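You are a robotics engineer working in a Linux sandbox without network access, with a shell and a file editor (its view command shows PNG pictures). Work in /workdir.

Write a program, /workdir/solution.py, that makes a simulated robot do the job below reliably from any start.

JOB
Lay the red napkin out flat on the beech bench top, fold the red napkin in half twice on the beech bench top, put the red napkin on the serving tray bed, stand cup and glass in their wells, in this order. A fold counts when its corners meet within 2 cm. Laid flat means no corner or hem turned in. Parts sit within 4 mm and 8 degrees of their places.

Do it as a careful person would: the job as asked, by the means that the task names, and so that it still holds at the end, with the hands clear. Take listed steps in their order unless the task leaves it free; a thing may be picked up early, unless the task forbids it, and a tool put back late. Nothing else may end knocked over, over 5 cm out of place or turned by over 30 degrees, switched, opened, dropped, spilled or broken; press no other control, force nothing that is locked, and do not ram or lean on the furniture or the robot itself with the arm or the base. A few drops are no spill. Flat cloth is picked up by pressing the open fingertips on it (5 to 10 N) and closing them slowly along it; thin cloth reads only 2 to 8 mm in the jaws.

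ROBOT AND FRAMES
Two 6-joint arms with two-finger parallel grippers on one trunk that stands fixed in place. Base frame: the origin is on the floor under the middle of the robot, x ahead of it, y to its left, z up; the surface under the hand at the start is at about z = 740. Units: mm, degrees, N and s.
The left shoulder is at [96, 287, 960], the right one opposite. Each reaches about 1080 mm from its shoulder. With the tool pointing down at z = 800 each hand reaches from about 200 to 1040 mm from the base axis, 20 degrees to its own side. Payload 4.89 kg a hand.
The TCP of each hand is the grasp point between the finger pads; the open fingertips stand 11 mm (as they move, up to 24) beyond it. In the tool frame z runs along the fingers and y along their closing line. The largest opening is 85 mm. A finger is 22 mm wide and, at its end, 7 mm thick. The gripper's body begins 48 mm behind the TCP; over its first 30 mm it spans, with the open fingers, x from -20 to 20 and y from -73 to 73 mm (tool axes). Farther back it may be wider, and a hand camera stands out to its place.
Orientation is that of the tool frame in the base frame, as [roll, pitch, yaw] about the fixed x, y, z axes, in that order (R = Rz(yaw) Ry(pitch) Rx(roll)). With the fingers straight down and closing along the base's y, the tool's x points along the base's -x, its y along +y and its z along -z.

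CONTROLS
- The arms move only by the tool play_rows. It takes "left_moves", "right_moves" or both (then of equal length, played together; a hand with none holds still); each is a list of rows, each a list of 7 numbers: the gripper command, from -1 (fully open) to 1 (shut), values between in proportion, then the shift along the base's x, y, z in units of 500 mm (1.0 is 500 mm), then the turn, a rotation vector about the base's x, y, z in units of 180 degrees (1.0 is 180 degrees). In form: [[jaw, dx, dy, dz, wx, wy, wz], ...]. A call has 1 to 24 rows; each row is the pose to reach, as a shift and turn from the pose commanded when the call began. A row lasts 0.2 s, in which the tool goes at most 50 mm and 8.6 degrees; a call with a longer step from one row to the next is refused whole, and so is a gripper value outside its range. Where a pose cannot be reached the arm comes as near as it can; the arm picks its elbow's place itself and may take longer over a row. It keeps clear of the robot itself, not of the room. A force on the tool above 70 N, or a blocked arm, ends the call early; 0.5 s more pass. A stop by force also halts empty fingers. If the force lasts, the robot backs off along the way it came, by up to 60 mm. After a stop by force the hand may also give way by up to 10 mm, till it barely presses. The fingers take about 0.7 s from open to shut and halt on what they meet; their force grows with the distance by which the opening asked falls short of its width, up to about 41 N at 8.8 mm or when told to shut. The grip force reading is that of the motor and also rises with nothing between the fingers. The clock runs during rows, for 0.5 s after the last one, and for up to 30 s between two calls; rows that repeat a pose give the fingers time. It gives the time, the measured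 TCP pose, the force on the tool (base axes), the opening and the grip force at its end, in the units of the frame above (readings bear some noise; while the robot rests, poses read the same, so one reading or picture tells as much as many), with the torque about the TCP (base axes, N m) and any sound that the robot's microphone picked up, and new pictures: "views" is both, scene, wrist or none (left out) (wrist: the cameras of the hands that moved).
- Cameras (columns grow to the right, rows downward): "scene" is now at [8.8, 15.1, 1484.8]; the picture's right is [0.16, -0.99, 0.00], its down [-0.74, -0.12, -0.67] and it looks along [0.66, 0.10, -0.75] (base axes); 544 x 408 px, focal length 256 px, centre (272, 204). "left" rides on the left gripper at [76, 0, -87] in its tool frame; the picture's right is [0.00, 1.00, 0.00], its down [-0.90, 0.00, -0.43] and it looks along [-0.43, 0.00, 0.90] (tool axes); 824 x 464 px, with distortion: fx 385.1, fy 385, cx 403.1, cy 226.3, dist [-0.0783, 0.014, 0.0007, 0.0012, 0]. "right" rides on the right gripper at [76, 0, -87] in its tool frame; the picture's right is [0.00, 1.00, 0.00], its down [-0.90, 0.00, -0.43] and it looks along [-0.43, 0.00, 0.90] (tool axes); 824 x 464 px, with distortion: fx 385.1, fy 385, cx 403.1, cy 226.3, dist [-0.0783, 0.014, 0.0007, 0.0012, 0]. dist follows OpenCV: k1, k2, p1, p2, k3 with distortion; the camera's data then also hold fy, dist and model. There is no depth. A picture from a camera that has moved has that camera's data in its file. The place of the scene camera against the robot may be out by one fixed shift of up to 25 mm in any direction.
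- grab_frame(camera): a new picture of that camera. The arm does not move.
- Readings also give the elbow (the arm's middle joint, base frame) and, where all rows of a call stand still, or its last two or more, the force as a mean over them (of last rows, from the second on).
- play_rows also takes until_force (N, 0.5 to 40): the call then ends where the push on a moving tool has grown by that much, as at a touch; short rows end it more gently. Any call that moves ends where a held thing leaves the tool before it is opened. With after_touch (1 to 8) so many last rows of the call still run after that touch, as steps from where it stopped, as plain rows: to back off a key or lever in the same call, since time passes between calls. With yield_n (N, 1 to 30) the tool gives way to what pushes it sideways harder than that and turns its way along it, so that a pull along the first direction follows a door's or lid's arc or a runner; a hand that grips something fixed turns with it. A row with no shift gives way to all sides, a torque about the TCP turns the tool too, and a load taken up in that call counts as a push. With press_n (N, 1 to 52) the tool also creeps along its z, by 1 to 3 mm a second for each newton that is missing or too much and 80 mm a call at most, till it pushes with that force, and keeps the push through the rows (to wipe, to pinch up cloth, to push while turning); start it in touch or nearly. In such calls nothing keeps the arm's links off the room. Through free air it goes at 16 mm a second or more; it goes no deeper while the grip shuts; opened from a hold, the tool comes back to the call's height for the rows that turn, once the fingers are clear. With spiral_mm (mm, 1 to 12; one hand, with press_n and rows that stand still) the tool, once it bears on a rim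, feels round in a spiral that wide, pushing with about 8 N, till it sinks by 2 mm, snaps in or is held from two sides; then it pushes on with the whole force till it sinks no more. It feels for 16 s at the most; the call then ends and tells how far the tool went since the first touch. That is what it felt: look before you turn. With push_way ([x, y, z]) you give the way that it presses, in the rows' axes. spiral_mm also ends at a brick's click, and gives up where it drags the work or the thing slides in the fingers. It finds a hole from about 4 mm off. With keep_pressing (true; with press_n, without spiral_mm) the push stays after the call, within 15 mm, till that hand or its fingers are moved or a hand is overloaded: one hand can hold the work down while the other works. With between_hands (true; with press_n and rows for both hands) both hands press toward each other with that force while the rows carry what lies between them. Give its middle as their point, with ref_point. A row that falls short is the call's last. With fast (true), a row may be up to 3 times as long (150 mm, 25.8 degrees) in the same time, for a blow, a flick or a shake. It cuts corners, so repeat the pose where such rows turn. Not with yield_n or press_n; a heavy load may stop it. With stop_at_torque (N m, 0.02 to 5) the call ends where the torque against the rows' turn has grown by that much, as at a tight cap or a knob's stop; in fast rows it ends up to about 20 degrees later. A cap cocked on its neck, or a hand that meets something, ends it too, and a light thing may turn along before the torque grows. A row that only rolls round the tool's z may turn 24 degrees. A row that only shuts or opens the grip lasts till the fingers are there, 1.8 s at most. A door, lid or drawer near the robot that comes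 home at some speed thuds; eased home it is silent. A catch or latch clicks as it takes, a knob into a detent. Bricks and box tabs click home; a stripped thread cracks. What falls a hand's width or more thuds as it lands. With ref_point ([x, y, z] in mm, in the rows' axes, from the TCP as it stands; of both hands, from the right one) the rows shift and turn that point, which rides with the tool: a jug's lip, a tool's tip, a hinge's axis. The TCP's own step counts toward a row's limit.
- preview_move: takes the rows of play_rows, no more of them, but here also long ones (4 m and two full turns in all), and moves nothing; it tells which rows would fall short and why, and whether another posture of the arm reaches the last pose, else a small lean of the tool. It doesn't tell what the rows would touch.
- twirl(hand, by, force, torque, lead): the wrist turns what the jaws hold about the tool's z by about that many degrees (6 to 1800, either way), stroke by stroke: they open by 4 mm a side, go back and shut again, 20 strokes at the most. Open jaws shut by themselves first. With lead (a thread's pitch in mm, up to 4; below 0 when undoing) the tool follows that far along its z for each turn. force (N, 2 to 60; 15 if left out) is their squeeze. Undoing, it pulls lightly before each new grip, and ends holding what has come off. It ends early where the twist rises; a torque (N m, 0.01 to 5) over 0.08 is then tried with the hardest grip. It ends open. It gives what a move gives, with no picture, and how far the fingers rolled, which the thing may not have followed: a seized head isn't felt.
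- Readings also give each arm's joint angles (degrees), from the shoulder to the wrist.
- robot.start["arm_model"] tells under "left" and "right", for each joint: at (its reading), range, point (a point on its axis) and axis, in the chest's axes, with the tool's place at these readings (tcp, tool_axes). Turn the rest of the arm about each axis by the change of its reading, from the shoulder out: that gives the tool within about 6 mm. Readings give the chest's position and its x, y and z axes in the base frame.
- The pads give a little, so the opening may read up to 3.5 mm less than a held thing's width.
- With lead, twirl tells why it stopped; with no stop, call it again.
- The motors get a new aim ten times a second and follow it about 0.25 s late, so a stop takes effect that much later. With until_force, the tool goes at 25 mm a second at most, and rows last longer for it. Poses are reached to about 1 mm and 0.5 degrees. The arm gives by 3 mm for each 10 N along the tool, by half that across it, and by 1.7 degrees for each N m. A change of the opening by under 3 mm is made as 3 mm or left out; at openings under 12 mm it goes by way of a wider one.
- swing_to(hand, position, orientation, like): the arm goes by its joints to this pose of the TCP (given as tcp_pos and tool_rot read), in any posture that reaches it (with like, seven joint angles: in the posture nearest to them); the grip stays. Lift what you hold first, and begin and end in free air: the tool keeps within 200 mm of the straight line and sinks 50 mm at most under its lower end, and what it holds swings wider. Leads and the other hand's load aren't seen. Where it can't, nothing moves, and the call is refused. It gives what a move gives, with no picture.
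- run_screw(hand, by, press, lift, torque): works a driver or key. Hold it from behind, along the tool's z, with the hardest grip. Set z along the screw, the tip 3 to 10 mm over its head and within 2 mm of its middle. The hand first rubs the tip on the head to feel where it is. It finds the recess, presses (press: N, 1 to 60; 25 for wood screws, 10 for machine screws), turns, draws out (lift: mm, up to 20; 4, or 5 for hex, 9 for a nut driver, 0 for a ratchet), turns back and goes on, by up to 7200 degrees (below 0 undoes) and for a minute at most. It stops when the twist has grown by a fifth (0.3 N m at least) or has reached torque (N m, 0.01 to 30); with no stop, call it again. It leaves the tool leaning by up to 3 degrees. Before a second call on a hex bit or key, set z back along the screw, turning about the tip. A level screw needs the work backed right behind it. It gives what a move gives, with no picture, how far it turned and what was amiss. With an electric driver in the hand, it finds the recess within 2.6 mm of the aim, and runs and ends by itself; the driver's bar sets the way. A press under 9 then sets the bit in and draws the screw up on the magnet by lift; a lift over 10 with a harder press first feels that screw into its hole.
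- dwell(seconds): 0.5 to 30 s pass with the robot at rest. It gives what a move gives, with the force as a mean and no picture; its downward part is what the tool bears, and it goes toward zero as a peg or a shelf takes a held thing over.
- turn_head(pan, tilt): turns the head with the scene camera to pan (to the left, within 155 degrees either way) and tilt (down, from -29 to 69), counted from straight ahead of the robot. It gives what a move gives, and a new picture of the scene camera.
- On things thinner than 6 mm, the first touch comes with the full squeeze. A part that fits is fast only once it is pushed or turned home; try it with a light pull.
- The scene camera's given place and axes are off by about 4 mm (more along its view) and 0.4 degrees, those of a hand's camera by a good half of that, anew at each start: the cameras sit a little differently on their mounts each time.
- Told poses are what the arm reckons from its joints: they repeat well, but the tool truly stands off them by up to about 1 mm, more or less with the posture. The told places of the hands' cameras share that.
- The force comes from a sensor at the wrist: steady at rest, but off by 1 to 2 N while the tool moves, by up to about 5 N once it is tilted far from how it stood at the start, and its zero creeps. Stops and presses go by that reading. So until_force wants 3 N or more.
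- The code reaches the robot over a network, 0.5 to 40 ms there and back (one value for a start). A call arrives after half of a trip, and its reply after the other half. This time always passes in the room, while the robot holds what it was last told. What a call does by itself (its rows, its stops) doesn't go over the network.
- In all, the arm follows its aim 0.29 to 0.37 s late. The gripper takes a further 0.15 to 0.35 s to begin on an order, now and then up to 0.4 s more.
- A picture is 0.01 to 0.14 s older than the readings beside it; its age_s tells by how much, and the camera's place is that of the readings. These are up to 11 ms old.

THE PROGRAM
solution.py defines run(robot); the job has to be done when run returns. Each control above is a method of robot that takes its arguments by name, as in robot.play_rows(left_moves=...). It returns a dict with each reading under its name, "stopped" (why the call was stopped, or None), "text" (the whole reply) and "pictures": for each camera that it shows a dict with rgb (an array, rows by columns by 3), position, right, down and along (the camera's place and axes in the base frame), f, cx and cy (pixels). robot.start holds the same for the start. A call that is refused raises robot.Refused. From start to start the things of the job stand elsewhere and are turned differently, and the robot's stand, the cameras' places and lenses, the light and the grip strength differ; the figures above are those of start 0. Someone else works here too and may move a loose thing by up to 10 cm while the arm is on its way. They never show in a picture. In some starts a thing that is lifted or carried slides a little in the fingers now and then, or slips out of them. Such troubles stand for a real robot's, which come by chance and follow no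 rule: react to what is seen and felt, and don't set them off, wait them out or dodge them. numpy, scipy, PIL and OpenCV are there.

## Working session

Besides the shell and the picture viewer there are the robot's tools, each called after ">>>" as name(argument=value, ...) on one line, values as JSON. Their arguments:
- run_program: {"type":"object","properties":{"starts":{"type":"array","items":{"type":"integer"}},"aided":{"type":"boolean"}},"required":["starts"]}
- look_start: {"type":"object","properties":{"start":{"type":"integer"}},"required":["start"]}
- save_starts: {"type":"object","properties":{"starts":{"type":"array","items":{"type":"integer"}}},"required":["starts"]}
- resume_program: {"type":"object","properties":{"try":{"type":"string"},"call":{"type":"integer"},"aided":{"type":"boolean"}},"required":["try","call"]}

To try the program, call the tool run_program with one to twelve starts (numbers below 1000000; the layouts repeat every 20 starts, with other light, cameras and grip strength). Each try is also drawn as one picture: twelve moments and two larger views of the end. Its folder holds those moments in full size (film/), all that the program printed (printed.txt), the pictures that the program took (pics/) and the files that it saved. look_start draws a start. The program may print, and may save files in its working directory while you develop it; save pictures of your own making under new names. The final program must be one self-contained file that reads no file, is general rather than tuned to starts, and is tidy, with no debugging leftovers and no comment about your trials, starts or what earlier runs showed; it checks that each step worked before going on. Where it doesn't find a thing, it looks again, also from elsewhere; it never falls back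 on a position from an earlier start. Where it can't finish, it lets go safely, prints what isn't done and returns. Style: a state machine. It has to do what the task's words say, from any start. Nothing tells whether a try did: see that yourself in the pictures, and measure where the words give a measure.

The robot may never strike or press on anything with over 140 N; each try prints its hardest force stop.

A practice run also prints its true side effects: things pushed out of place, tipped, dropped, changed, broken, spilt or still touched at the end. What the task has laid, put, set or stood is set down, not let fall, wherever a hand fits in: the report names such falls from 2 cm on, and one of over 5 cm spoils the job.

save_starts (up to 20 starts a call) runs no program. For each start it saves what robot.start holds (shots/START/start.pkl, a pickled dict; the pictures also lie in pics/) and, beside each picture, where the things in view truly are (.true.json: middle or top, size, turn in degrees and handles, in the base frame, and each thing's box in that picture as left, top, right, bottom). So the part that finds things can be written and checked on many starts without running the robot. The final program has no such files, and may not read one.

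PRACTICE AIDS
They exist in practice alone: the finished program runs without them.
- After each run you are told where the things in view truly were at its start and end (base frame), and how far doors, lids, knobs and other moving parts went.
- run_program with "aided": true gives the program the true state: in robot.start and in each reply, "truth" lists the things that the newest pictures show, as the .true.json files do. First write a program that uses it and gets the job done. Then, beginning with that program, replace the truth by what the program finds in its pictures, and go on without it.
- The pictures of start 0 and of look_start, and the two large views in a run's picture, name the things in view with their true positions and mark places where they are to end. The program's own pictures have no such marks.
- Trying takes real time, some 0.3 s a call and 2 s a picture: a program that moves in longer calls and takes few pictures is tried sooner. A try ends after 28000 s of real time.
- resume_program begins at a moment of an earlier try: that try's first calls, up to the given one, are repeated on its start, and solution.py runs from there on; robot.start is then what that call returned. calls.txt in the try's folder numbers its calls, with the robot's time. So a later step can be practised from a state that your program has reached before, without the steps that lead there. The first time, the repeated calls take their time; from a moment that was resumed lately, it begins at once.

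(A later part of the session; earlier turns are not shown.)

>>> run_program(starts=[2000,2002,2003,2005,2006,2009,2013,2016,2008,2011,2001,2010], aided=true)

```text
start 2000: the program ran to its end; ended at 386 s after 178 calls; force stops 0; side effects: none; picture: runs/103_start2000/film.png
truly, at the start (base frame, mm): red napkin middle [870.0, -134.0, 747.0], its own corners [[835.0, -13.0, 741.0], [916.0, -180.0, 755.0], [885.0, -89.0, 754.0], [999.0, -137.0, 749.0]], 36% lying open; beech bench top top [880.0, 300.0, 740.0], turned 90.0 degrees; serving tray bed top [738.0, 444.0, 746.0], turned -144.0 degrees; serving tray middle [763.0, 410.0, 747.0], turned -144.0 degrees; orange demitasse cup middle [549.0, -103.0, 767.0], turned -110.0 degrees; small water glass middle [605.0, -230.0, 778.0], turned -15.0 degrees; almond cookie box middle [585.0, -370.0, 759.0], turned -3.0 degrees; ground coffee pack middle [585.0, -465.0, 760.0], turned 2.0 degrees; sugar cube box middle [708.0, -420.0, 755.0], turned -87.0 degrees; shipping label middle [825.0, -425.0, 815.0], turned -90.0 degrees
truly, at the end (base frame, mm): red napkin middle [683.0, -155.0, 758.0], its own corners [[602.0, -82.0, 753.0], [680.0, -19.0, 744.0], [675.0, -52.0, 748.0], [684.0, -112.0, 770.0]], 25% lying open; beech bench top top [880.0, 300.0, 740.0], turned 90.0 degrees; serving tray bed top [738.0, 444.0, 746.0], turned -144.0 degrees; serving tray middle [763.0, 410.0, 747.0], turned -144.0 degrees; orange demitasse cup middle [566.0, 701.0, 767.0], turned -56.0 degrees; small water glass middle [542.0, 363.0, 778.0], turned 10.0 degrees; ground coffee pack middle [585.0, -465.0, 760.0], turned 2.0 degrees; almond cookie box middle [585.0, -370.0, 759.0],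 turned -3.0 degrees; brown carton left bottom flap middle [568.0, -615.0, 748.0], turned to 0.0 degrees (shut 90.0, open 0.0); brown carton front bottom flap middle [564.0, -645.0, 742.0], turned to 0.0 degrees (shut 90.0, open 0.0); brown carton left wall middle [650.0, -615.0, 748.0], turned to 2.0 degrees (shut 90.0, open 0.0); sugar cube box middle [708.0, -420.0, 755.0], turned -87.0 degrees; brown carton middle [650.0, -645.0, 742.0], turned -90.0 degrees
truly, parts that move: brown carton left bottom flap turns from 90 (shut) to 0 (open) degrees: 0 at the start, 0 to 0 on the way, 0 at the end; brown carton front bottom flap turns from 90 (shut) to 0 (open) degrees: 0 at the start, 0 to 0 on the way, 0 at the end; brown carton left wall turns from 90 (shut) to 0 (open) degrees: 2 at the start, 2 to 2 on the way, 2 at the end; brown carton left top flap turns from 90 (shut) to 0 (open) degrees: 0 at the start, 0 to 0 on the way, 0 at the end
first_fold: the fingers closed on nothing
check_first_fold: the corners do not meet
Not done: fold the napkin twice; put the napkin on the tray; stand the cup in its well; stand the glass in its well

start 2002: the program ran to its end; ended at 393 s after 185 calls; force stops 0; side effects: none; picture: runs/103_start2002/film.png
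truly, at the start (base frame, mm): red napkin middle [814.0, -119.0, 747.0], its own corners [[817.0, 12.0, 741.0], [846.0, -202.0, 758.0], [851.0, -59.0, 759.0], [936.0, -163.0, 749.0]], 36% lying open; beech bench top top [830.0, 300.0, 740.0], turned 90.0 degrees; serving tray bed top [612.0, 644.0, 746.0], turned -169.0 degrees; serving tray middle [621.0, 603.0, 747.0], turned -169.0 degrees; orange demitasse cup middle [564.0, -126.0, 767.0], turned -101.0 degrees; small water glass middle [570.0, -237.0, 778.0], turned -16.0 degrees; almond cookie box middle [535.0, -370.0, 759.0], turned -3.0 degrees
truly, at the end (base frame, mm): red napkin middle [592.0, 44.0, 742.0], its own corners [[393.0, 66.0, 733.0], [695.0, -108.0, 743.0], [711.0, -116.0, 741.0], [402.0, 64.0, 727.0]], 52% lying open; beech bench top top [830.0, 300.0, 740.0], turned 90.0 degrees; serving tray bed top [612.0, 644.0, 746.0], turned -169.0 degrees; serving tray middle [621.0, 603.0, 747.0], turned -169.0 degrees; orange demitasse cup middle [851.0, 522.0, 767.0], turned -73.0 degrees; small water glass middle [855.0, 362.0, 778.0], turned 7.0 degrees; ground coffee pack middle [535.0, -465.0, 760.0], turned 2.0 degrees; almond cookie box middle [535.0, -370.0, 759.0], turned -3.0 degrees; brown carton left bottom flap middle [518.0, -615.0, 748.0], turned to 0.0 degrees (shut 90.0, open 0.0); brown carton front bottom flap middle [514.0, -645.0, 742.0], turned to 0.0 degrees (shut 90.0, open 0.0); brown carton left wall middle [600.0, -615.0, 748.0], turned to 2.0 degrees (shut 90.0, open 0.0); sugar cube box middle [658.0, -420.0, 755.0], turned -87.0 degrees; brown carton middle [600.0, -645.0, 742.0], turned -90.0 degrees; shipping label middle [775.0, -425.0, 815.0], turned -90.0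 degrees; brown carton left top flap middle [682.0, -615.0, 748.0], turned to 0.0 degrees (shut 90.0, open 0.0)
truly, parts that move: brown carton left bottom flap turns from 90 (shut) to 0 (open) degrees: 0 at the start, 0 to 0 on the way, 0 at the end; brown carton front bottom flap turns from 90 (shut) to 0 (open) degrees: 0 at the start, 0 to 0 on the way, 0 at the end; brown carton left wall turns from 90 (shut) to 0 (open) degrees: 2 at the start, 2 to 2 on the way, 2 at the end; brown carton left top flap turns from 90 (shut) to 0 (open) degrees: 0 at the start, 0 to 0 on the way, 0 at the end; brown carton front top flap turns from 90 (shut) to 0 (open) degrees: 0 at the start, 0 to 0 on the way, 0 at the end
relay: the fingers closed on nothing
first_fold: the fingers closed on nothing
relay: stopped: stopped in row 4 (left hand): the held thing left the tool; the commanded pose is now the measured one
Not done: fold the napkin twice; put the napkin on the tray; stand the cup in its well; stand the glass in its well

start 2003: the program ran to its end; ended at 389 s after 184 calls; force stops 0; side effects: none; picture: runs/103_start2003/film.png
truly, at the start (base frame, mm): red napkin middle [781.0, -219.0, 747.0], its own corners [[744.0, -96.0, 741.0], [825.0, -270.0, 756.0], [796.0, -175.0, 753.0], [909.0, -223.0, 749.0]], 36% lying open; beech bench top top [780.0, 250.0, 740.0], turned 90.0 degrees; serving tray bed top [683.0, 289.0, 746.0], turned 36.0 degrees; serving tray middle [659.0, 323.0, 747.0], turned 36.0 degrees; orange demitasse cup middle [471.0, -141.0, 767.0], turned -118.0 degrees; small water glass middle [535.0, -236.0, 778.0], turned -12.0 degrees; almond cookie box middle [485.0, -420.0, 759.0], turned -3.0 degrees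; shipping label middle [725.0, -475.0, 815.0], turned -90.0 degrees; sugar cube box middle [608.0, -470.0, 755.0], turned -87.0 degrees
truly, at the end (base frame, mm): red napkin middle [557.0, -95.0, 748.0], its own corners [[736.0, 77.0, 751.0], [722.0, -268.0, 742.0], [382.0, -263.0, 741.0], [391.0, 80.0, 741.0]], 94% lying open; beech bench top top [780.0, 250.0, 740.0], turned 90.0 degrees; serving tray bed top [560.0, -209.0, 746.0], turned -1.0 degrees; serving tray middle [561.0, -167.0, 747.0], turned -1.0 degrees; orange demitasse cup middle [440.0, 500.0, 767.0], turned -68.0 degrees; small water glass middle [592.0, 581.0, 778.0], turned 17.0 degrees; ground coffee pack middle [485.0, -515.0, 760.0], turned 2.0 degrees; almond cookie box middle [485.0, -420.0, 759.0], turned -3.0 degrees; sugar cube box middle [608.0, -470.0, 755.0], turned -87.0 degrees; brown carton left bottom flap middle [468.0, -665.0, 748.0], turned to 0.0 degrees (shut 90.0, open 0.0); shipping label middle [725.0, -475.0, 815.0], turned -90.0 degrees; brown carton left wall middle [550.0, -665.0, 748.0], turned to 2.0 degrees (shut 90.0, open 0.0); brown carton front bottom flap middle [464.0, -695.0, 742.0], turned to 0.0 degrees (shut 90.0, open 0.0); brown carton middle [550.0, -695.0, 742.0], turned -90.0 degrees; brown carton left top flap middle [632.0, -665.0, 748.0], turned to 0.0 degrees (shut 90.0, open 0.0); label feeder middle [755.0, -475.0, 777.0], turned -90.0 degrees
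truly, parts that move: brown carton left bottom flap turns from 90 (shut) to 0 (open) degrees: 0 at the start, 0 to 0 on the way, 0 at the end; brown carton left wall turns from 90 (shut) to 0 (open) degrees: 2 at the start, 2 to 2 on the way, 2 at the end; brown carton front bottom flap turns from 90 (shut) to 0 (open) degrees: 0 at the start, 0 to 0 on the way, 0 at the end; brown carton left top flap turns from 90 (shut) to 0 (open) degrees: 0 at the start, 0 to 0 on the way, 0 at the end; brown carton front top flap turns from 90 (shut) to 0 (open) degrees: 0 at the start, 0 to 0 on the way, 0 at the end
clear_workplace: stopped: stopped in row 20 (left hand): the held thing left the tool; the commanded pose is now the measured one
clear_workplace: stopped: stopped in row 8 (left hand): the held thing left the tool; the commanded pose is now the measured one
relay: the fingers closed on nothing
Not done: fold the napkin twice; put the napkin on the tray; stand the cup in its well; stand the glass in its well

start 2005: the program ran to its end; ended at 340 s after 184 calls; force stops 0; side effects: none; picture: runs/103_start2005/film.png
truly, at the start (base frame, mm): red napkin middle [772.0, -211.0, 748.0], its own corners [[718.0, -84.0, 741.0], [820.0, -265.0, 754.0], [783.0, -164.0, 754.0], [899.0, -204.0, 749.0]], 36% lying open; beech bench top top [780.0, 250.0, 740.0], turned 90.0 degrees; serving tray bed top [693.0, 411.0, 746.0], turned 174.0 degrees; serving tray middle [689.0, 369.0, 747.0], turned 174.0 degrees; orange demitasse cup middle [476.0, -78.0, 767.0], turned -5.0 degrees; small water glass middle [536.0, -266.0, 778.0], turned 125.0 degrees; almond cookie box middle [485.0, -420.0, 759.0], turned -3.0 degrees
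truly, at the end (base frame, mm): red napkin middle [699.0, 412.0, 752.0], its own corners [[779.0, 325.0, 749.0], [783.0, 327.0, 748.0], [783.0, 323.0, 747.0], [772.0, 321.0, 747.0]], 24% lying open; beech bench top top [780.0, 250.0, 740.0], turned 90.0 degrees; serving tray bed top [693.0, 411.0, 746.0], turned 174.0 degrees; serving tray middle [689.0, 369.0, 747.0], turned 174.0 degrees; orange demitasse cup middle [439.0, 573.0, 767.0], turned 49.0 degrees; small water glass middle [447.0, 431.0, 778.0], turned 164.0 degrees; ground coffee pack middle [485.0, -515.0, 760.0], turned 2.0 degrees; almond cookie box middle [485.0, -420.0, 759.0], turned -3.0 degrees; sugar cube box middle [608.0, -470.0, 755.0], turned -87.0 degrees; brown carton left bottom flap middle [468.0, -665.0, 748.0], turned to 0.0 degrees (shut 90.0, open 0.0); shipping label middle [725.0, -475.0, 815.0], turned -90.0 degrees; brown carton left wall middle [550.0, -665.0, 748.0], turned to 2.0 degrees (shut 90.0, open 0.0); brown carton front bottom flap middle [464.0, -695.0, 742.0], turned to 0.0 degrees (shut 90.0, open 0.0); brown carton middle [550.0, -695.0, 742.0], turned -90.0 degrees; brown carton left top flap middle [632.0, -665.0, 748.0], turned to 0.0 degrees (shut 90.0, open 0.0); label feeder middle [755.0, -475.0, 777.0], turned -90.0 degrees
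truly, parts that move: brown carton left bottom flap turns from 90 (shut) to 0 (open) degrees: 0 at the start, 0 to 0 on the way, 0 at the end; brown carton left wall turns from 90 (shut) to 0 (open) degrees: 2 at the start, 2 to 2 on the way, 2 at the end; brown carton front bottom flap turns from 90 (shut) to 0 (open) degrees: 0 at the start, 0 to 0 on the way, 0 at the end; brown carton left top flap turns from 90 (shut) to 0 (open) degrees: 0 at the start, 0 to 0 on the way, 0 at the end
clear_workplace: the glass has moved
clear_workplace: the glass is not where it was
check_second_fold: the napkin is not in view
Not done: stand the cup in its well; stand the glass in its well

start 2006: the program ran to its end; ended at 387 s after 190 calls; force stops 0; side effects: none; picture: runs/103_start2006/film.png
truly, at the start (base frame, mm): red napkin middle [762.0, -305.0, 748.0], its own corners [[691.0, -173.0, 741.0], [813.0, -366.0, 756.0], [773.0, -257.0, 753.0], [891.0, -295.0, 749.0]], 37% lying open; beech bench top top [780.0, 150.0, 740.0], turned 90.0 degrees; serving tray bed top [743.0, 348.0, 746.0], turned 81.0 degrees; serving tray middle [701.0, 354.0, 747.0], turned 81.0 degrees; orange demitasse cup middle [489.0, -224.0, 767.0], turned -25.0 degrees; small water glass middle [580.0, -335.0, 778.0], turned -83.0 degrees; shipping label middle [725.0, -575.0, 815.0], turned -90.0 degrees; label feeder middle [755.0, -575.0, 777.0], turned -90.0 degrees; sugar cube box middle [608.0, -570.0, 755.0], turned -87.0 degrees; almond cookie box middle [485.0, -520.0, 759.0], turned -3.0 degrees; ground coffee pack middle [485.0, -615.0, 760.0], turned 2.0 degrees
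truly, at the end (base frame, mm): red napkin middle [537.0, 18.0, 743.0], its own corners [[351.0, 29.0, 715.0], [351.0, 15.0, 728.0], [649.0, -150.0, 741.0], [677.0, -56.0, 746.0]], 52% lying open; beech bench top top [780.0, 150.0, 740.0], turned 90.0 degrees; serving tray bed top [743.0, 348.0, 746.0], turned 81.0 degrees; serving tray middle [701.0, 354.0, 747.0], turned 81.0 degrees; orange demitasse cup middle [436.0, 478.0, 767.0], turned 34.0 degrees; small water glass middle [450.0, 332.0, 778.0], turned -62.0 degrees; almond cookie box middle [485.0, -520.0, 759.0], turned -3.0 degrees; ground coffee pack middle [485.0, -615.0, 760.0], turned 2.0 degrees; sugar cube box middle [608.0, -570.0, 755.0], turned -87.0 degrees; shipping label middle [725.0, -575.0, 815.0], turned -90.0 degrees; brown carton left bottom flap middle [468.0, -765.0, 748.0], turned to 0.0 degrees (shut 90.0, open 0.0)
truly, parts that move: brown carton left top flap turns from 90 (shut) to 0 (open) degrees: 0 at the start, 0 to 0 on the way, 0 at the end; brown carton left bottom flap turns from 90 (shut) to 0 (open) degrees: 0 at the start, 0 to 0 on the way, 0 at the end
first_fold: the fingers closed on nothing
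Not done: fold the napkin twice; put the napkin on the tray; stand the cup in its well; stand the glass in its well

start 2009: the program ran to its end; ended at 351 s after 183 calls; force stops 0; side effects: none; picture: runs/103_start2009/film.png
truly, at the start (base frame, mm): red napkin middle [718.0, -240.0, 748.0], its own corners [[676.0, -117.0, 741.0], [771.0, -291.0, 758.0], [730.0, -193.0, 755.0], [845.0, -234.0, 749.0]], 36% lying open; beech bench top top [730.0, 200.0, 740.0], turned 90.0 degrees; serving tray bed top [629.0, 534.0, 746.0], turned 112.0 degrees; serving tray middle [590.0, 518.0, 747.0], turned 112.0 degrees; orange demitasse cup middle [486.0, -177.0, 767.0], turned 161.0 degrees; small water glass middle [481.0, -285.0, 778.0], turned 95.0 degrees
truly, at the end (base frame, mm): red napkin middle [634.0, 528.0, 754.0], its own corners [[579.0, 420.0, 747.0], [591.0, 428.0, 749.0], [600.0, 413.0, 747.0], [593.0, 420.0, 747.0]], 24% lying open; beech bench top top [730.0, 200.0, 740.0], turned 90.0 degrees; serving tray bed top [629.0, 534.0, 746.0], turned 112.0 degrees; serving tray middle [590.0, 518.0, 747.0], turned 112.0 degrees; orange demitasse cup middle [855.0, 417.0, 767.0], turned -173.0 degrees; small water glass middle [395.0, 296.0, 778.0], turned 117.0 degrees; almond cookie box middle [435.0, -470.0, 759.0], turned -3.0 degrees; ground coffee pack middle [435.0, -565.0, 760.0], turned 2.0 degrees; sugar cube box middle [558.0, -520.0, 755.0], turned -87.0 degrees; shipping label middle [675.0, -525.0, 815.0], turned -90.0 degrees; brown carton left bottom flap middle [418.0, -715.0, 748.0], turned to 0.0 degrees (shut 90.0, open 0.0); label feeder middle [705.0, -525.0, 777.0], turned -90.0 degrees; brown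 carton left wall middle [500.0, -715.0, 748.0], turned to 2.0 degrees (shut 90.0, open 0.0); brown carton front bottom flap middle [414.0, -745.0, 742.0], turned to 0.0 degrees (shut 90.0, open 0.0); brown carton left top flap middle [582.0, -715.0, 748.0], turned to 0.0 degrees (shut 90.0, open 0.0); brown carton middle [500.0, -745.0, 742.0], turned -90.0 degrees
truly, parts that move: brown carton left bottom flap turns from 90 (shut) to 0 (open) degrees: 0 at the start, 0 to 0 on the way, 0 at the end; brown carton left wall turns from 90 (shut) to 0 (open) degrees: 2 at the start, 2 to 2 on the way, 2 at the end; brown carton front bottom flap turns from 90 (shut) to 0 (open) degrees: 0 at the start, 0 to 0 on the way, 0 at the end; brown carton left top flap turns from 90 (shut) to 0 (open) degrees: 0 at the start, 0 to 0 on the way, 0 at the end
clear_workplace: stopped: stopped in row 1 (left hand): the held thing left the tool; the commanded pose is now the measured one
Not done: stand the cup in its well; stand the glass in its well

start 2013: the program ran to its end; ended at 404 s after 202 calls; force stops 0; side effects: none; picture: runs/103_start2013/film.png
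truly, at the start (base frame, mm): red napkin middle [713.0, -251.0, 748.0], its own corners [[695.0, -115.0, 741.0], [762.0, -319.0, 756.0], [733.0, -209.0, 753.0], [838.0, -274.0, 749.0]], 36% lying open; beech bench top top [730.0, 200.0, 740.0], turned 90.0 degrees; serving tray bed top [643.0, 407.0, 746.0], turned 144.0 degrees; serving tray middle [619.0, 373.0, 747.0], turned 144.0 degrees; orange demitasse cup middle [429.0, -138.0, 767.0], turned -122.0 degrees; small water glass middle [453.0, -289.0, 778.0], turned 69.0 degrees
truly, at the end (base frame, mm): red napkin middle [642.0, 408.0, 754.0], its own corners [[668.0, 291.0, 748.0], [660.0, 289.0, 747.0], [662.0, 290.0, 747.0], [653.0, 293.0, 747.0]], 23% lying open; beech bench top top [730.0, 200.0, 740.0], turned 90.0 degrees; serving tray bed top [643.0, 407.0, 746.0], turned 144.0 degrees; serving tray middle [619.0, 373.0, 747.0], turned 144.0 degrees; orange demitasse cup middle [385.0, 566.0, 767.0], turned -57.0 degrees; small water glass middle [839.0, 528.0, 778.0], turned 113.0 degrees; almond cookie box middle [435.0, -470.0, 759.0], turned -3.0 degrees; ground coffee pack middle [435.0, -565.0, 760.0], turned 2.0 degrees; sugar cube box middle [558.0, -520.0, 755.0], turned -87.0 degrees; shipping label middle [675.0, -525.0, 815.0], turned -90.0 degrees; brown carton left bottom flap middle [418.0, -715.0, 748.0], turned to 0.0 degrees (shut 90.0, open 0.0); label feeder middle [705.0, -525.0, 777.0], turned -90.0 degrees; brown carton left wall middle [500.0, -715.0, 748.0], turned to 2.0 degrees (shut 90.0, open 0.0); brown carton front bottom flap middle [414.0, -745.0, 742.0], turned to 0.0 degrees (shut 90.0, open 0.0); brown carton left top flap middle [582.0, -715.0, 748.0],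 turned to 0.0 degrees (shut 90.0, open 0.0); brown carton middle [500.0, -745.0, 742.0], turned -90.0 degrees
truly, parts that move: brown carton left bottom flap turns from 90 (shut) to 0 (open) degrees: 0 at the start, 0 to 0 on the way, 0 at the end; brown carton left wall turns from 90 (shut) to 0 (open) degrees: 2 at the start, 2 to 2 on the way, 2 at the end; brown carton front bottom flap turns from 90 (shut) to 0 (open) degrees: 0 at the start, 0 to 0 on the way, 0 at the end; brown carton left top flap turns from 90 (shut) to 0 (open) degrees: 0 at the start, 0 to 0 on the way, 0 at the end
open_heap: stopped: stopped in row 5 (right hand): the held thing left the tool; the commanded pose is now the measured one
relay: the fingers closed on nothing
Not done: put the napkin on the tray; stand the cup in its well; stand the glass in its well

start 2016: the program ran to its end; ended at 395 s after 175 calls; force stops 0; side effects: none; picture: runs/103_start2016/film.png
truly, at the start (base frame, mm): red napkin middle [840.0, -196.0, 748.0], its own corners [[816.0, -68.0, 741.0], [881.0, -241.0, 753.0], [856.0, -153.0, 754.0], [968.0, -208.0, 749.0]], 36% lying open; beech bench top top [830.0, 250.0, 740.0], turned 90.0 degrees; serving tray bed top [727.0, 410.0, 746.0], turned 126.0 degrees; serving tray middle [693.0, 386.0, 747.0], turned 126.0 degrees; orange demitasse cup middle [600.0, -145.0, 767.0], turned -139.0 degrees; small water glass middle [557.0, -263.0, 778.0], turned 22.0 degrees; shipping label middle [775.0, -475.0, 815.0], turned -90.0 degrees; sugar cube box middle [658.0, -470.0, 755.0], turned -87.0 degrees; almond cookie box middle [535.0, -420.0, 759.0], turned -3.0 degrees; label feeder middle [805.0, -475.0, 777.0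], turned -90.0 degrees; ground coffee pack middle [535.0, -515.0, 760.0], turned 2.0 degrees
truly, at the end (base frame, mm): red napkin middle [796.0, -40.0, 744.0], its own corners [[832.0, 158.0, 763.0], [823.0, 116.0, 742.0], [830.0, -231.0, 759.0], [820.0, -190.0, 743.0]], 41% lying open; beech bench top top [830.0, 250.0, 740.0], turned 90.0 degrees; serving tray bed top [727.0, 410.0, 746.0], turned 126.0 degrees; serving tray middle [693.0, 386.0, 747.0], turned 126.0 degrees; orange demitasse cup middle [494.0, 622.0, 767.0], turned -86.0 degrees; small water glass middle [643.0, 614.0, 778.0], turned 76.0 degrees; ground coffee pack middle [535.0, -515.0, 760.0], turned 2.0 degrees; almond cookie box middle [535.0, -420.0, 759.0], turned -3.0 degrees; brown carton left bottom flap middle [518.0, -665.0, 748.0], turned to 0.0 degrees (shut 90.0, open 0.0); sugar cube box middle [658.0, -470.0, 755.0], turned -87.0 degrees; brown carton front bottom flap middle [514.0, -695.0, 742.0], turned to 0.0 degrees (shut 90.0, open 0.0); brown carton left wall middle [600.0, -665.0, 748.0], turned to 2.0 degrees (shut 90.0, open 0.0); shipping label middle [775.0, -475.0, 815.0], turned -90.0 degrees; brown carton middle [600.0, -695.0, 742.0], turned -90.0 degrees
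truly, parts that move: brown carton left bottom flap turns from 90 (shut) to 0 (open) degrees: 0 at the start, 0 to 0 on the way, 0 at the end; brown carton front bottom flap turns from 90 (shut) to 0 (open) degrees: 0 at the start, 0 to 0 on the way, 0 at the end; brown carton left wall turns from 90 (shut) to 0 (open) degrees: 2 at the start, 2 to 2 on the way, 2 at the end; brown carton left top flap turns from 90 (shut) to 0 (open) degrees: 0 at the start, 0 to 0 on the way, 0 at the end
first_fold: the fingers closed on nothing
check_first_fold: the corners do not meet
Not done: fold the napkin twice; put the napkin on the tray; stand the cup in its well; stand the glass in its well

start 2008: the program ran to its end; ended at 408 s after 196 calls; force stops 0; side effects: none; picture: runs/103_start2008/film.png
truly, at the start (base frame, mm): red napkin middle [713.0, -343.0, 748.0], its own corners [[655.0, -230.0, 741.0], [759.0, -379.0, 755.0], [719.0, -296.0, 759.0], [836.0, -321.0, 747.0]], 37% lying open; beech bench top top [680.0, 100.0, 740.0], turned 90.0 degrees; serving tray bed top [631.0, 135.0, 746.0], turned 56.0 degrees; serving tray middle [596.0, 158.0, 747.0], turned 56.0 degrees; orange demitasse cup middle [439.0, -247.0, 767.0], turned -109.0 degrees; small water glass middle [407.0, -362.0, 778.0], turned -47.0 degrees; shipping label middle [625.0, -625.0, 815.0], turned -90.0 degrees; label feeder middle [655.0, -625.0, 777.0], turned -90.0 degrees; sugar cube box middle [508.0, -620.0, 755.0], turned -87.0 degrees; almond cookie box middle [385.0, -570.0, 759.0], turned -3.0 degrees; ground coffee pack middle [385.0, -665.0, 760.0], turned 2.0 degrees
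truly, at the end (base frame, mm): red napkin middle [704.0, -284.0, 746.0], its own corners [[507.0, -239.0, 747.0], [788.0, -114.0, 755.0], [825.0, -436.0, 750.0], [791.0, -424.0, 748.0]], 58% lying open; beech bench top top [680.0, 100.0, 740.0], turned 90.0 degrees; serving tray bed top [632.0, 138.0, 746.0], turned 57.0 degrees; serving tray middle [597.0, 161.0, 747.0], turned 57.0 degrees; orange demitasse cup middle [373.0, 265.0, 767.0], turned -93.0 degrees; small water glass middle [463.0, 405.0, 778.0], turned 0.0 degrees; almond cookie box middle [385.0, -570.0, 759.0], turned -3.0 degrees; shipping label middle [625.0, -625.0, 815.0], turned -90.0 degrees; sugar cube box middle [508.0, -620.0, 755.0], turned -87.0 degrees; ground coffee pack middle [385.0, -665.0, 760.0], turned 2.0 degrees; label feeder middle [655.0, -625.0, 777.0], turned -90.0 degrees
truly, parts that move: brown carton left top flap turns from 90 (shut) to 0 (open) degrees: 0 at the start, 0 to 0 on the way, 0 at the end; brown carton left wall turns from 90 (shut) to 0 (open) degrees: 2 at the start, 2 to 2 on the way, 2 at the end; brown carton left bottom flap turns from 90 (shut) to 0 (open) degrees: 0 at the start, 0 to 0 on the way, 0 at the end; brown carton front top flap turns from 90 (shut) to 0 (open) degrees: 0 at the start, 0 to 0 on the way, 0 at the end; brown carton front bottom flap turns from 90 (shut) to 0 (open) degrees: 0 at the start, 0 to 0 on the way, 0 at the end
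first_fold: stopped: stopped in row 4 (left hand): the held thing left the tool; the commanded pose is now the measured one
check_first_fold: the corners do not meet
Not done: fold the napkin twice; put the napkin on the tray; stand the cup in its well; stand the glass in its well

start 2011: the program ran to its end; ended at 417 s after 221 calls; force stops 0; side effects: none; picture: runs/103_start2011/film.png
truly, at the start (base frame, mm): red napkin middle [688.0, -309.0, 747.0], its own corners [[644.0, -189.0, 741.0], [734.0, -354.0, 754.0], [702.0, -263.0, 754.0], [816.0, -305.0, 748.0]], 36% lying open; beech bench top top [680.0, 150.0, 740.0], turned 90.0 degrees; serving tray bed top [597.0, 230.0, 746.0], turned 78.0 degrees; serving tray middle [556.0, 239.0, 747.0], turned 78.0 degrees; orange demitasse cup middle [347.0, -203.0, 767.0], turned -171.0 degrees; small water glass middle [443.0, -357.0, 778.0], turned 168.0 degrees; shipping label middle [625.0, -575.0, 815.0], turned -90.0 degrees; label feeder middle [655.0, -575.0, 777.0], turned -90.0 degrees; sugar cube box middle [508.0, -570.0, 755.0], turned -87.0 degrees; almond cookie box middle [385.0, -520.0, 759.0], turned -3.0 degrees; ground coffee pack middle [385.0, -615.0, 760.0], turned 2.0 degrees
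truly, at the end (base frame, mm): red napkin middle [597.0, 235.0, 755.0], its own corners [[664.0, 135.0, 748.0], [666.0, 142.0, 748.0], [678.0, 135.0, 760.0], [667.0, 144.0, 750.0]], 23% lying open; beech bench top top [680.0, 150.0, 740.0], turned 90.0 degrees; serving tray bed top [597.0, 230.0, 746.0], turned 78.0 degrees; serving tray middle [556.0, 239.0, 747.0], turned 78.0 degrees; orange demitasse cup middle [435.0, 498.0, 767.0], turned -106.0 degrees; small water glass middle [583.0, 488.0, 778.0], turned -141.0 degrees; almond cookie box middle [385.0, -520.0, 759.0], turned -3.0 degrees; shipping label middle [625.0, -575.0, 815.0], turned -90.0 degrees; sugar cube box middle [508.0, -570.0, 755.0], turned -87.0 degrees; ground coffee pack middle [385.0, -615.0, 760.0], turned 2.0 degrees; label feeder middle [655.0, -575.0, 777.0], turned -90.0 degrees; brown carton left wall middle [450.0, -765.0, 748.0], turned to 2.0 degrees (shut 90.0, open 0.0); brown carton left bottom flap middle [368.0, -765.0, 748.0], turned to 0.0 degrees (shut 90.0, open 0.0)
truly, parts that move: brown carton left wall turns from 90 (shut) to 0 (open) degrees: 2 at the start, 2 to 2 on the way, 2 at the end; brown carton left top flap turns from 90 (shut) to 0 (open) degrees: 0 at the start, 0 to 0 on the way, 0 at the end; brown carton left bottom flap turns from 90 (shut) to 0 (open) degrees: 0 at the start, 0 to 0 on the way, 0 at the end
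clear_workplace: the cup has moved
clear_workplace: the cup is not where it was
Not done: put the napkin on the tray; stand the cup in its well; stand the glass in its well

start 2001: the program ran to its end; ended at 287 s after 143 calls; force stops 0; side effects: none; picture: runs/103_start2001/film.png
truly, at the start (base frame, mm): red napkin middle [682.0, -238.0, 748.0], its own corners [[634.0, -107.0, 741.0], [734.0, -292.0, 759.0], [697.0, -192.0, 753.0], [811.0, -241.0, 749.0]], 36% lying open; beech bench top top [680.0, 200.0, 740.0], turned 90.0 degrees; serving tray bed top [554.0, 264.0, 746.0], turned 27.0 degrees; serving tray middle [535.0, 301.0, 747.0], turned 27.0 degrees; orange demitasse cup middle [423.0, -233.0, 767.0], turned 20.0 degrees; small water glass middle [412.0, -319.0, 778.0], turned -101.0 degrees; shipping label middle [625.0, -525.0, 815.0], turned -90.0 degrees; label feeder middle [655.0, -525.0, 777.0], turned -90.0 degrees; sugar cube box middle [508.0, -520.0, 755.0], turned -87.0 degrees; almond cookie box middle [385.0, -470.0, 759.0], turned -3.0 degrees; ground coffee pack middle [385.0, -565.0, 760.0], turned 2.0 degrees
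truly, at the end (base frame, mm): red napkin middle [593.0, -130.0, 741.0], its own corners [[721.0, 91.0, 741.0], [385.0, -13.0, 741.0], [475.0, -343.0, 741.0], [802.0, -242.0, 741.0]], 96% lying open; beech bench top top [680.0, 200.0, 740.0], turned 90.0 degrees; serving tray bed top [554.0, 264.0, 746.0], turned 27.0 degrees; serving tray middle [535.0, 301.0, 747.0], turned 27.0 degrees; orange demitasse cup middle [404.0, 527.0, 767.0], turned 94.0 degrees; small water glass middle [612.0, 567.0, 778.0], turned -43.0 degrees; almond cookie box middle [385.0, -470.0, 759.0], turned -3.0 degrees; shipping label middle [625.0, -525.0, 815.0], turned -90.0 degrees; ground coffee pack middle [385.0, -565.0, 760.0], turned 2.0 degrees; sugar cube box middle [508.0, -520.0, 755.0], turned -87.0 degrees; label feeder middle [655.0, -525.0, 777.0], turned -90.0 degrees; brown carton left wall middle [450.0, -715.0, 748.0], turned to 2.0 degrees (shut 90.0, open 0.0); brown carton left bottom flap middle [368.0, -715.0, 748.0], turned to 0.0 degrees (shut 90.0, open 0.0); brown carton left top flap middle [533.0, -715.0, 748.0], turned to 0.0 degrees (shut 90.0, open 0.0); brown carton middle [450.0, -745.0, 742.0], turned -90.0 degrees; brown carton front bottom flap middle [364.0, -745.0, 742.0], turned to 0.0 degrees (shut 90.0, open 0.0)
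truly, parts that move: brown carton left bottom flap turns from 90 (shut) to 0 (open) degrees: 0 at the start, 0 to 0 on the way, 0 at the end; brown carton left wall turns from 90 (shut) to 0 (open) degrees: 2 at the start, 2 to 2 on the way, 2 at the end; brown carton left top flap turns from 90 (shut) to 0 (open) degrees: 0 at the start, 0 to 0 on the way, 0 at the end; brown carton front top flap turns from 90 (shut) to 0 (open) degrees: 0 at the start, 0 to 0 on the way, 0 at the end; brown carton front bottom flap turns from 90 (shut) to 0 (open) degrees: 0 at the start, 0 to 0 on the way, 0 at the end
clear_workplace: the cup has moved
clear_workplace: the cup is not where it was
first_fold: the fingers closed on nothing
relay: stopped: stopped in row 4 (left hand): the held thing left the tool; the commanded pose is now the measured one
Not done: fold the napkin twice; put the napkin on the tray; stand the cup in its well; stand the glass in its well

start 2010: the program ran to its end; ended at 409 s after 197 calls; force stops 0; side effects: none; picture: runs/103_start2010/film.png
truly, at the start (base frame, mm): red napkin middle [870.0, -309.0, 747.0], its own corners [[797.0, -185.0, 741.0], [936.0, -364.0, 757.0], [876.0, -260.0, 753.0], [997.0, -290.0, 749.0]], 37% lying open; beech bench top top [880.0, 150.0, 740.0], turned 90.0 degrees; serving tray bed top [784.0, 189.0, 746.0], turned -11.0 degrees; serving tray middle [793.0, 230.0, 747.0], turned -11.0 degrees; orange demitasse cup middle [680.0, -225.0, 767.0], turned 159.0 degrees; small water glass middle [581.0, -387.0, 778.0], turned 156.0 degrees; almond cookie box middle [585.0, -520.0, 759.0], turned -3.0 degrees; shipping label middle [825.0, -575.0, 815.0], turned -90.0 degrees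; sugar cube box middle [708.0, -570.0, 755.0], turned -87.0 degrees; label feeder middle [855.0, -575.0, 777.0], turned -90.0 degrees; ground coffee pack middle [585.0, -615.0, 760.0], turned 2.0 degrees
truly, at the end (base frame, mm): red napkin middle [687.0, -196.0, 742.0], its own corners [[861.0, -9.0, 745.0], [872.0, -353.0, 741.0], [526.0, -380.0, 752.0], [561.0, -78.0, 741.0]], 96% lying open; beech bench top top [880.0, 150.0, 740.0], turned 90.0 degrees; serving tray bed top [784.0, 189.0, 746.0], turned -11.0 degrees; serving tray middle [793.0, 230.0, 747.0], turned -11.0 degrees; orange demitasse cup middle [733.0, 483.0, 767.0], turned 179.0 degrees; small water glass middle [573.0, 423.0, 778.0], turned -171.0 degrees; almond cookie box middle [585.0, -520.0, 759.0], turned -3.0 degrees; ground coffee pack middle [585.0, -615.0, 760.0], turned 2.0 degrees; sugar cube box middle [708.0, -570.0, 755.0], turned -87.0 degrees
truly, parts that move: brown carton left bottom flap turns from 90 (shut) to 0 (open) degrees: 0 at the start, 0 to 0 on the way, 0 at the end; brown carton left wall turns from 90 (shut) to 0 (open) degrees: 2 at the start, 2 to 2 on the way, 2 at the end; brown carton left top flap turns from 90 (shut) to 0 (open) degrees: 0 at the start, 0 to 0 on the way, 0 at the end; brown carton front top flap turns from 90 (shut) to 0 (open) degrees: 0 at the start, 0 to 0 on the way, 0 at the end; brown carton front bottom flap turns from 90 (shut) to 0 (open) degrees: 0 at the start, 0 to 0 on the way, 0 at the end
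clear_workplace: the glass has moved
clear_workplace: the glass is not where it was
Not done: fold the napkin twice; put the napkin on the tray; stand the cup in its well; stand the glass in its well
```

```bash
cd /workdir/dev; TAGS=freed,FOLD2,SERVED python3 fb.py 103; grep -E "^(==|SETBACK|tray|layout|gripped|relay|heap)" ../runs/103_start2003/log.txt | cut -c1-170
```

```text
--- 2000 {'tap': 8}
  flat t 247.2 sides [349. 339. 346. 348.] diag 15 z [ 1.  5.  1. 17.]    ! the fingers closed on nothing
  flat t 307.8 sides [339. 340. 352. 337.] diag 19 z [ 1. 20.  1. 12.] F1 top-bottom [[-60, -127, -29], [119, 7, -29]]
--- 2001 {'opr': 30, 'inr': 9}
   ! the cup has moved
   ! the cup is not where it was
  flat t 242.3 sides [353. 328. 356. 345.] diag 19 z [1. 1. 1. 1.]    ! the fingers closed on nothing
   ! stopped: stopped in row 4 (left hand): the held thing left the tool; the commanded
--- 2002 {'opr': 30, 'inr': 9, 'tap': 8}
   ! the fingers closed on nothing
  flat t 240.6 sides [352. 341. 354. 322.] diag 14 z [ 1.  1.  1. 13.]    ! the fingers closed on nothing
   ! stopped: stopped in row 4 (left hand): the held thing left the tool; the commanded
  flat t 337.2 sides [343. 345. 358. 320.] diag 11 z [ 1. 13.  1.  9.] F1 top-bottom [[1, -18, -2], [2, -9, 0]]
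--- 2003 {}
   ! stopped: stopped in row 20 (left hand): the held thing left the tool; the commande
   ! stopped: stopped in row 8 (left hand): the held thing left the tool; the commanded
   ! the fingers closed on nothing
--- 2005 {'tap': 8}
   ! the glass has moved
   ! the glass is not where it was
  flat t 173.0 sides [351. 349. 353. 319.] diag 13 z [5. 5. 2. 1.] F1 top-bottom [[1, -16, -1], [-2, -8, -4]]
   freed     z  2 ( 15, -1, -1) (  4,  0,  4) ( 10,  5,  1) max 15 xy 15
   ! the napkin is not in view
   FOLD2     z  1 ( 15, -1,  0) ( 10,  0,  1) ( 15,  2,  1) max 15 xy 15
   SERVED    z  7 ( 11,  2,  0) ( 11,  6,  1) (  7,  4,  2) max 13 xy 13
--- 2006 {}
  flat t 270.1 sides [355. 337. 351. 345.] diag 26 z [7. 1. 3. 1.]    ! the fingers closed on nothing
  flat t 332.9 sides [349. 340. 350. 339.] diag 17 z [16.  6.  1.  1.] F1 top-bottom [[-101, -28, -3], [-5, -12, 6]]
--- 2008 {'opr': 30, 'inr': 9}
  flat t 261.5 sides [333. 341. 351. 338.] diag 37 z [ 1. 20.  4. 11.]    ! stopped: stopped in row 4 (left hand): the held thing left the tool; the commanded
  flat t 334.9 sides [331. 333. 349. 348.] diag 32 z [ 1. 13.  3.  4.] F1 top-bottom [[7, -26, 0], [-11, -41, 9]]
--- 2009 {'tap': 8}
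   ! stopped: stopped in row 1 (left hand): the held thing left the tool; the commanded
  flat t 179.6 sides [346. 348. 353. 336.] diag 18 z [2. 4. 1. 1.] F1 top-bottom [[3, -12, -1], [0, -8, -2]]
   freed     z  1 ( 13,  2,  0) ( -7, -5,  3) (  9,-10,  2) max 22 xy 21
   FOLD2     z  1 ( 12,  2,  0) ( -6, -4,  1) ( 10,-12,  0) max 19 xy 19
   FOLD2     z  1 ( 13,  3,  0) ( -5, -5,  2) ( 11,-12,  0) max 20 xy 19
   SERVED    z  7 (  9,  4,  0) ( -8,  1,  2) ( -5,-13,  0) max 22 xy 22
--- 2010 {'opr': 30, 'inr': 9, 'tap': 8}
   ! the glass has moved
   ! the glass is not where it was
--- 2011 {'opr': 30, 'inr': 9, 'tap': 8}
   ! the cup has moved
   ! the cup is not where it was
  flat t 242.1 sides [355. 340. 351. 340.] diag 3 z [1. 1. 5. 1.] F1 top-bottom [[-19, -1, 5], [-4, -6, -1]]
   freed     z  9 ( -5, -5, -1) ( -6,  2,  4) ( -2,  7, -2) max 13 xy 13
   FOLD2     z  2 ( -5, -3,  0) ( -3,-14, 13) (  5, -9, 11) max 19 xy 14
   FOLD2     z  3 ( -4, -4, -1) ( -2,-14, 12) (  4, -8, 11) max 18 xy 14
--- 2013 {'opr': 30, 'inr': 9}
   ! stopped: stopped in row 5 (right hand): the held thing left the tool; the commande
   ! the fingers closed on nothing
  flat t 257.4 sides [356. 347. 350. 346.] diag 16 z [ 3.  3.  1. 12.] F1 top-bottom [[3, -7, 1], [-2, -11, 1]]
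   freed     z  1 (  8,  2,  1) (-11,  5, 21) (  8,  9, 11) max 28 xy 19
   FOLD2     z  1 (  8,  2,  0) (  4,  3,  4) ( 13,  6,  5) max 15 xy 14
--- 2016 {}
  flat t 173.1 sides [347. 346. 354. 336.] diag 9 z [1. 6. 1. 1.]    ! the fingers closed on nothing
  flat t 315.5 sides [316. 344. 351. 335.] diag 46 z [17.  1.  1.  6.] F1 top-bottom [[22, -41, -4], [-25, -42, -6]]
== survey 0.0
layout [ 382. -350.] [1174.  838.] [650. 322.] 126 [ 475.  -135.5] [ 533.5 -239. ] [ 789.8 -217.2] [ 602. -110.]
== prepare 4.2
== clear_workplace 4.2
gripped cup t 18.7 | l [465.6, -149.2, 767.8, -90.0, -0.1, 0.1] F[-0.6, 0.7, 0.5] gap 55.2 ff 34.1 | r [430.2, -480.5, 1060.5, 0.3, -0.3, -0.1] F[0.5, 0.1, 0.1] gap 85.1 
== clear_workplace 35.4
gripped glass t 50.3 | l [534.4, -235.9, 788.7, -45.3, -0.1, 0.2] F[0.6, 0.5, 0.5] gap 51.2 ff 39.5 | r [429.9, -480.3, 1060.5, 0.1, -0.1, 0.3] F[0.2, 0.3, 0.0] gap 85.1 
SETBACK stopped: stopped in row 20 (left hand): the held thing left the tool; the commanded pose is now the measured one
== recover 54.6
== survey 64.5
layout [ 382. -350.] [1174.  838.] [658. 322.] 126 [442. 490.] [554.5 -26. ] [ 790.6 -212.1] [ 602. -110.]
== prepare 69.4
== clear_workplace 69.4
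gripped glass t 82.8 | l [553.5, -26.1, 788.8, -30.2, -0.0, -0.2] F[-0.5, 0.3, 0.3] gap 51.2 ff 38.9 | r [429.7, -479.3, 1060.2, -0.0, 0.1, -0.1] F[0.4, 0.8, -0.5] gap 85
SETBACK stopped: stopped in row 8 (left hand): the held thing left the tool; the commanded pose is now the measured one
== recover 84.8
== survey 94.9
layout [ 382. -350.] [1174.  838.] [658. 322.] 126 [442. 490.] [556.  28.] [ 791.4 -216.8] [ 602. -110.]
== prepare 99.9
== clear_workplace 99.9
gripped glass t 113.3 | l [557.7, 26.9, 788.7, -30.3, 0.2, 0.2] F[-0.2, -0.4, 0.6] gap 50.9 ff 36.7 | r [429.3, -480.3, 1060.3, 0.0, -0.4, -0.0] F[0.5, 0.2, -0.5] gap 85.
== clear_workplace 128.9
== look_at_napkin 128.9
== inspect 128.9
== open_heap 134.2
== inspect 147.1
== open_heap 149.4
== draw_out 149.4
== inspect 176.7
== open_heap 179.2
heap ends [601.5 161. ] [ 582.  -152.5] [ 602. -110.] 0.0 176.44073317871678
== inspect 204.4
== open_heap 210.5
== draw_out 210.5
== inspect 246.5
== open_heap 251.0
heap ends [ 713.8 -144.3] [619.3 176.7] [ 602. -110.] 0.0 16.404034586068903
== inspect 284.5
== open_heap 290.3
heap ends [550.5 -47. ] [ 778.5 -293. ] [ 602. -110.] 0.0 -137.17474411461006
== inspect 320.2
== relay 325.8
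relay side 1 [ 43.3  31.6 108.2  60.6] [ 572. -110.] -180.0
== inspect 355.7
== relay 364.2
relay side 2 [27.7 13.8 -1.6 23.4] [ 602. -110.] 0.0
SETBACK the fingers closed on nothing
== look_at_napkin 382.5
```

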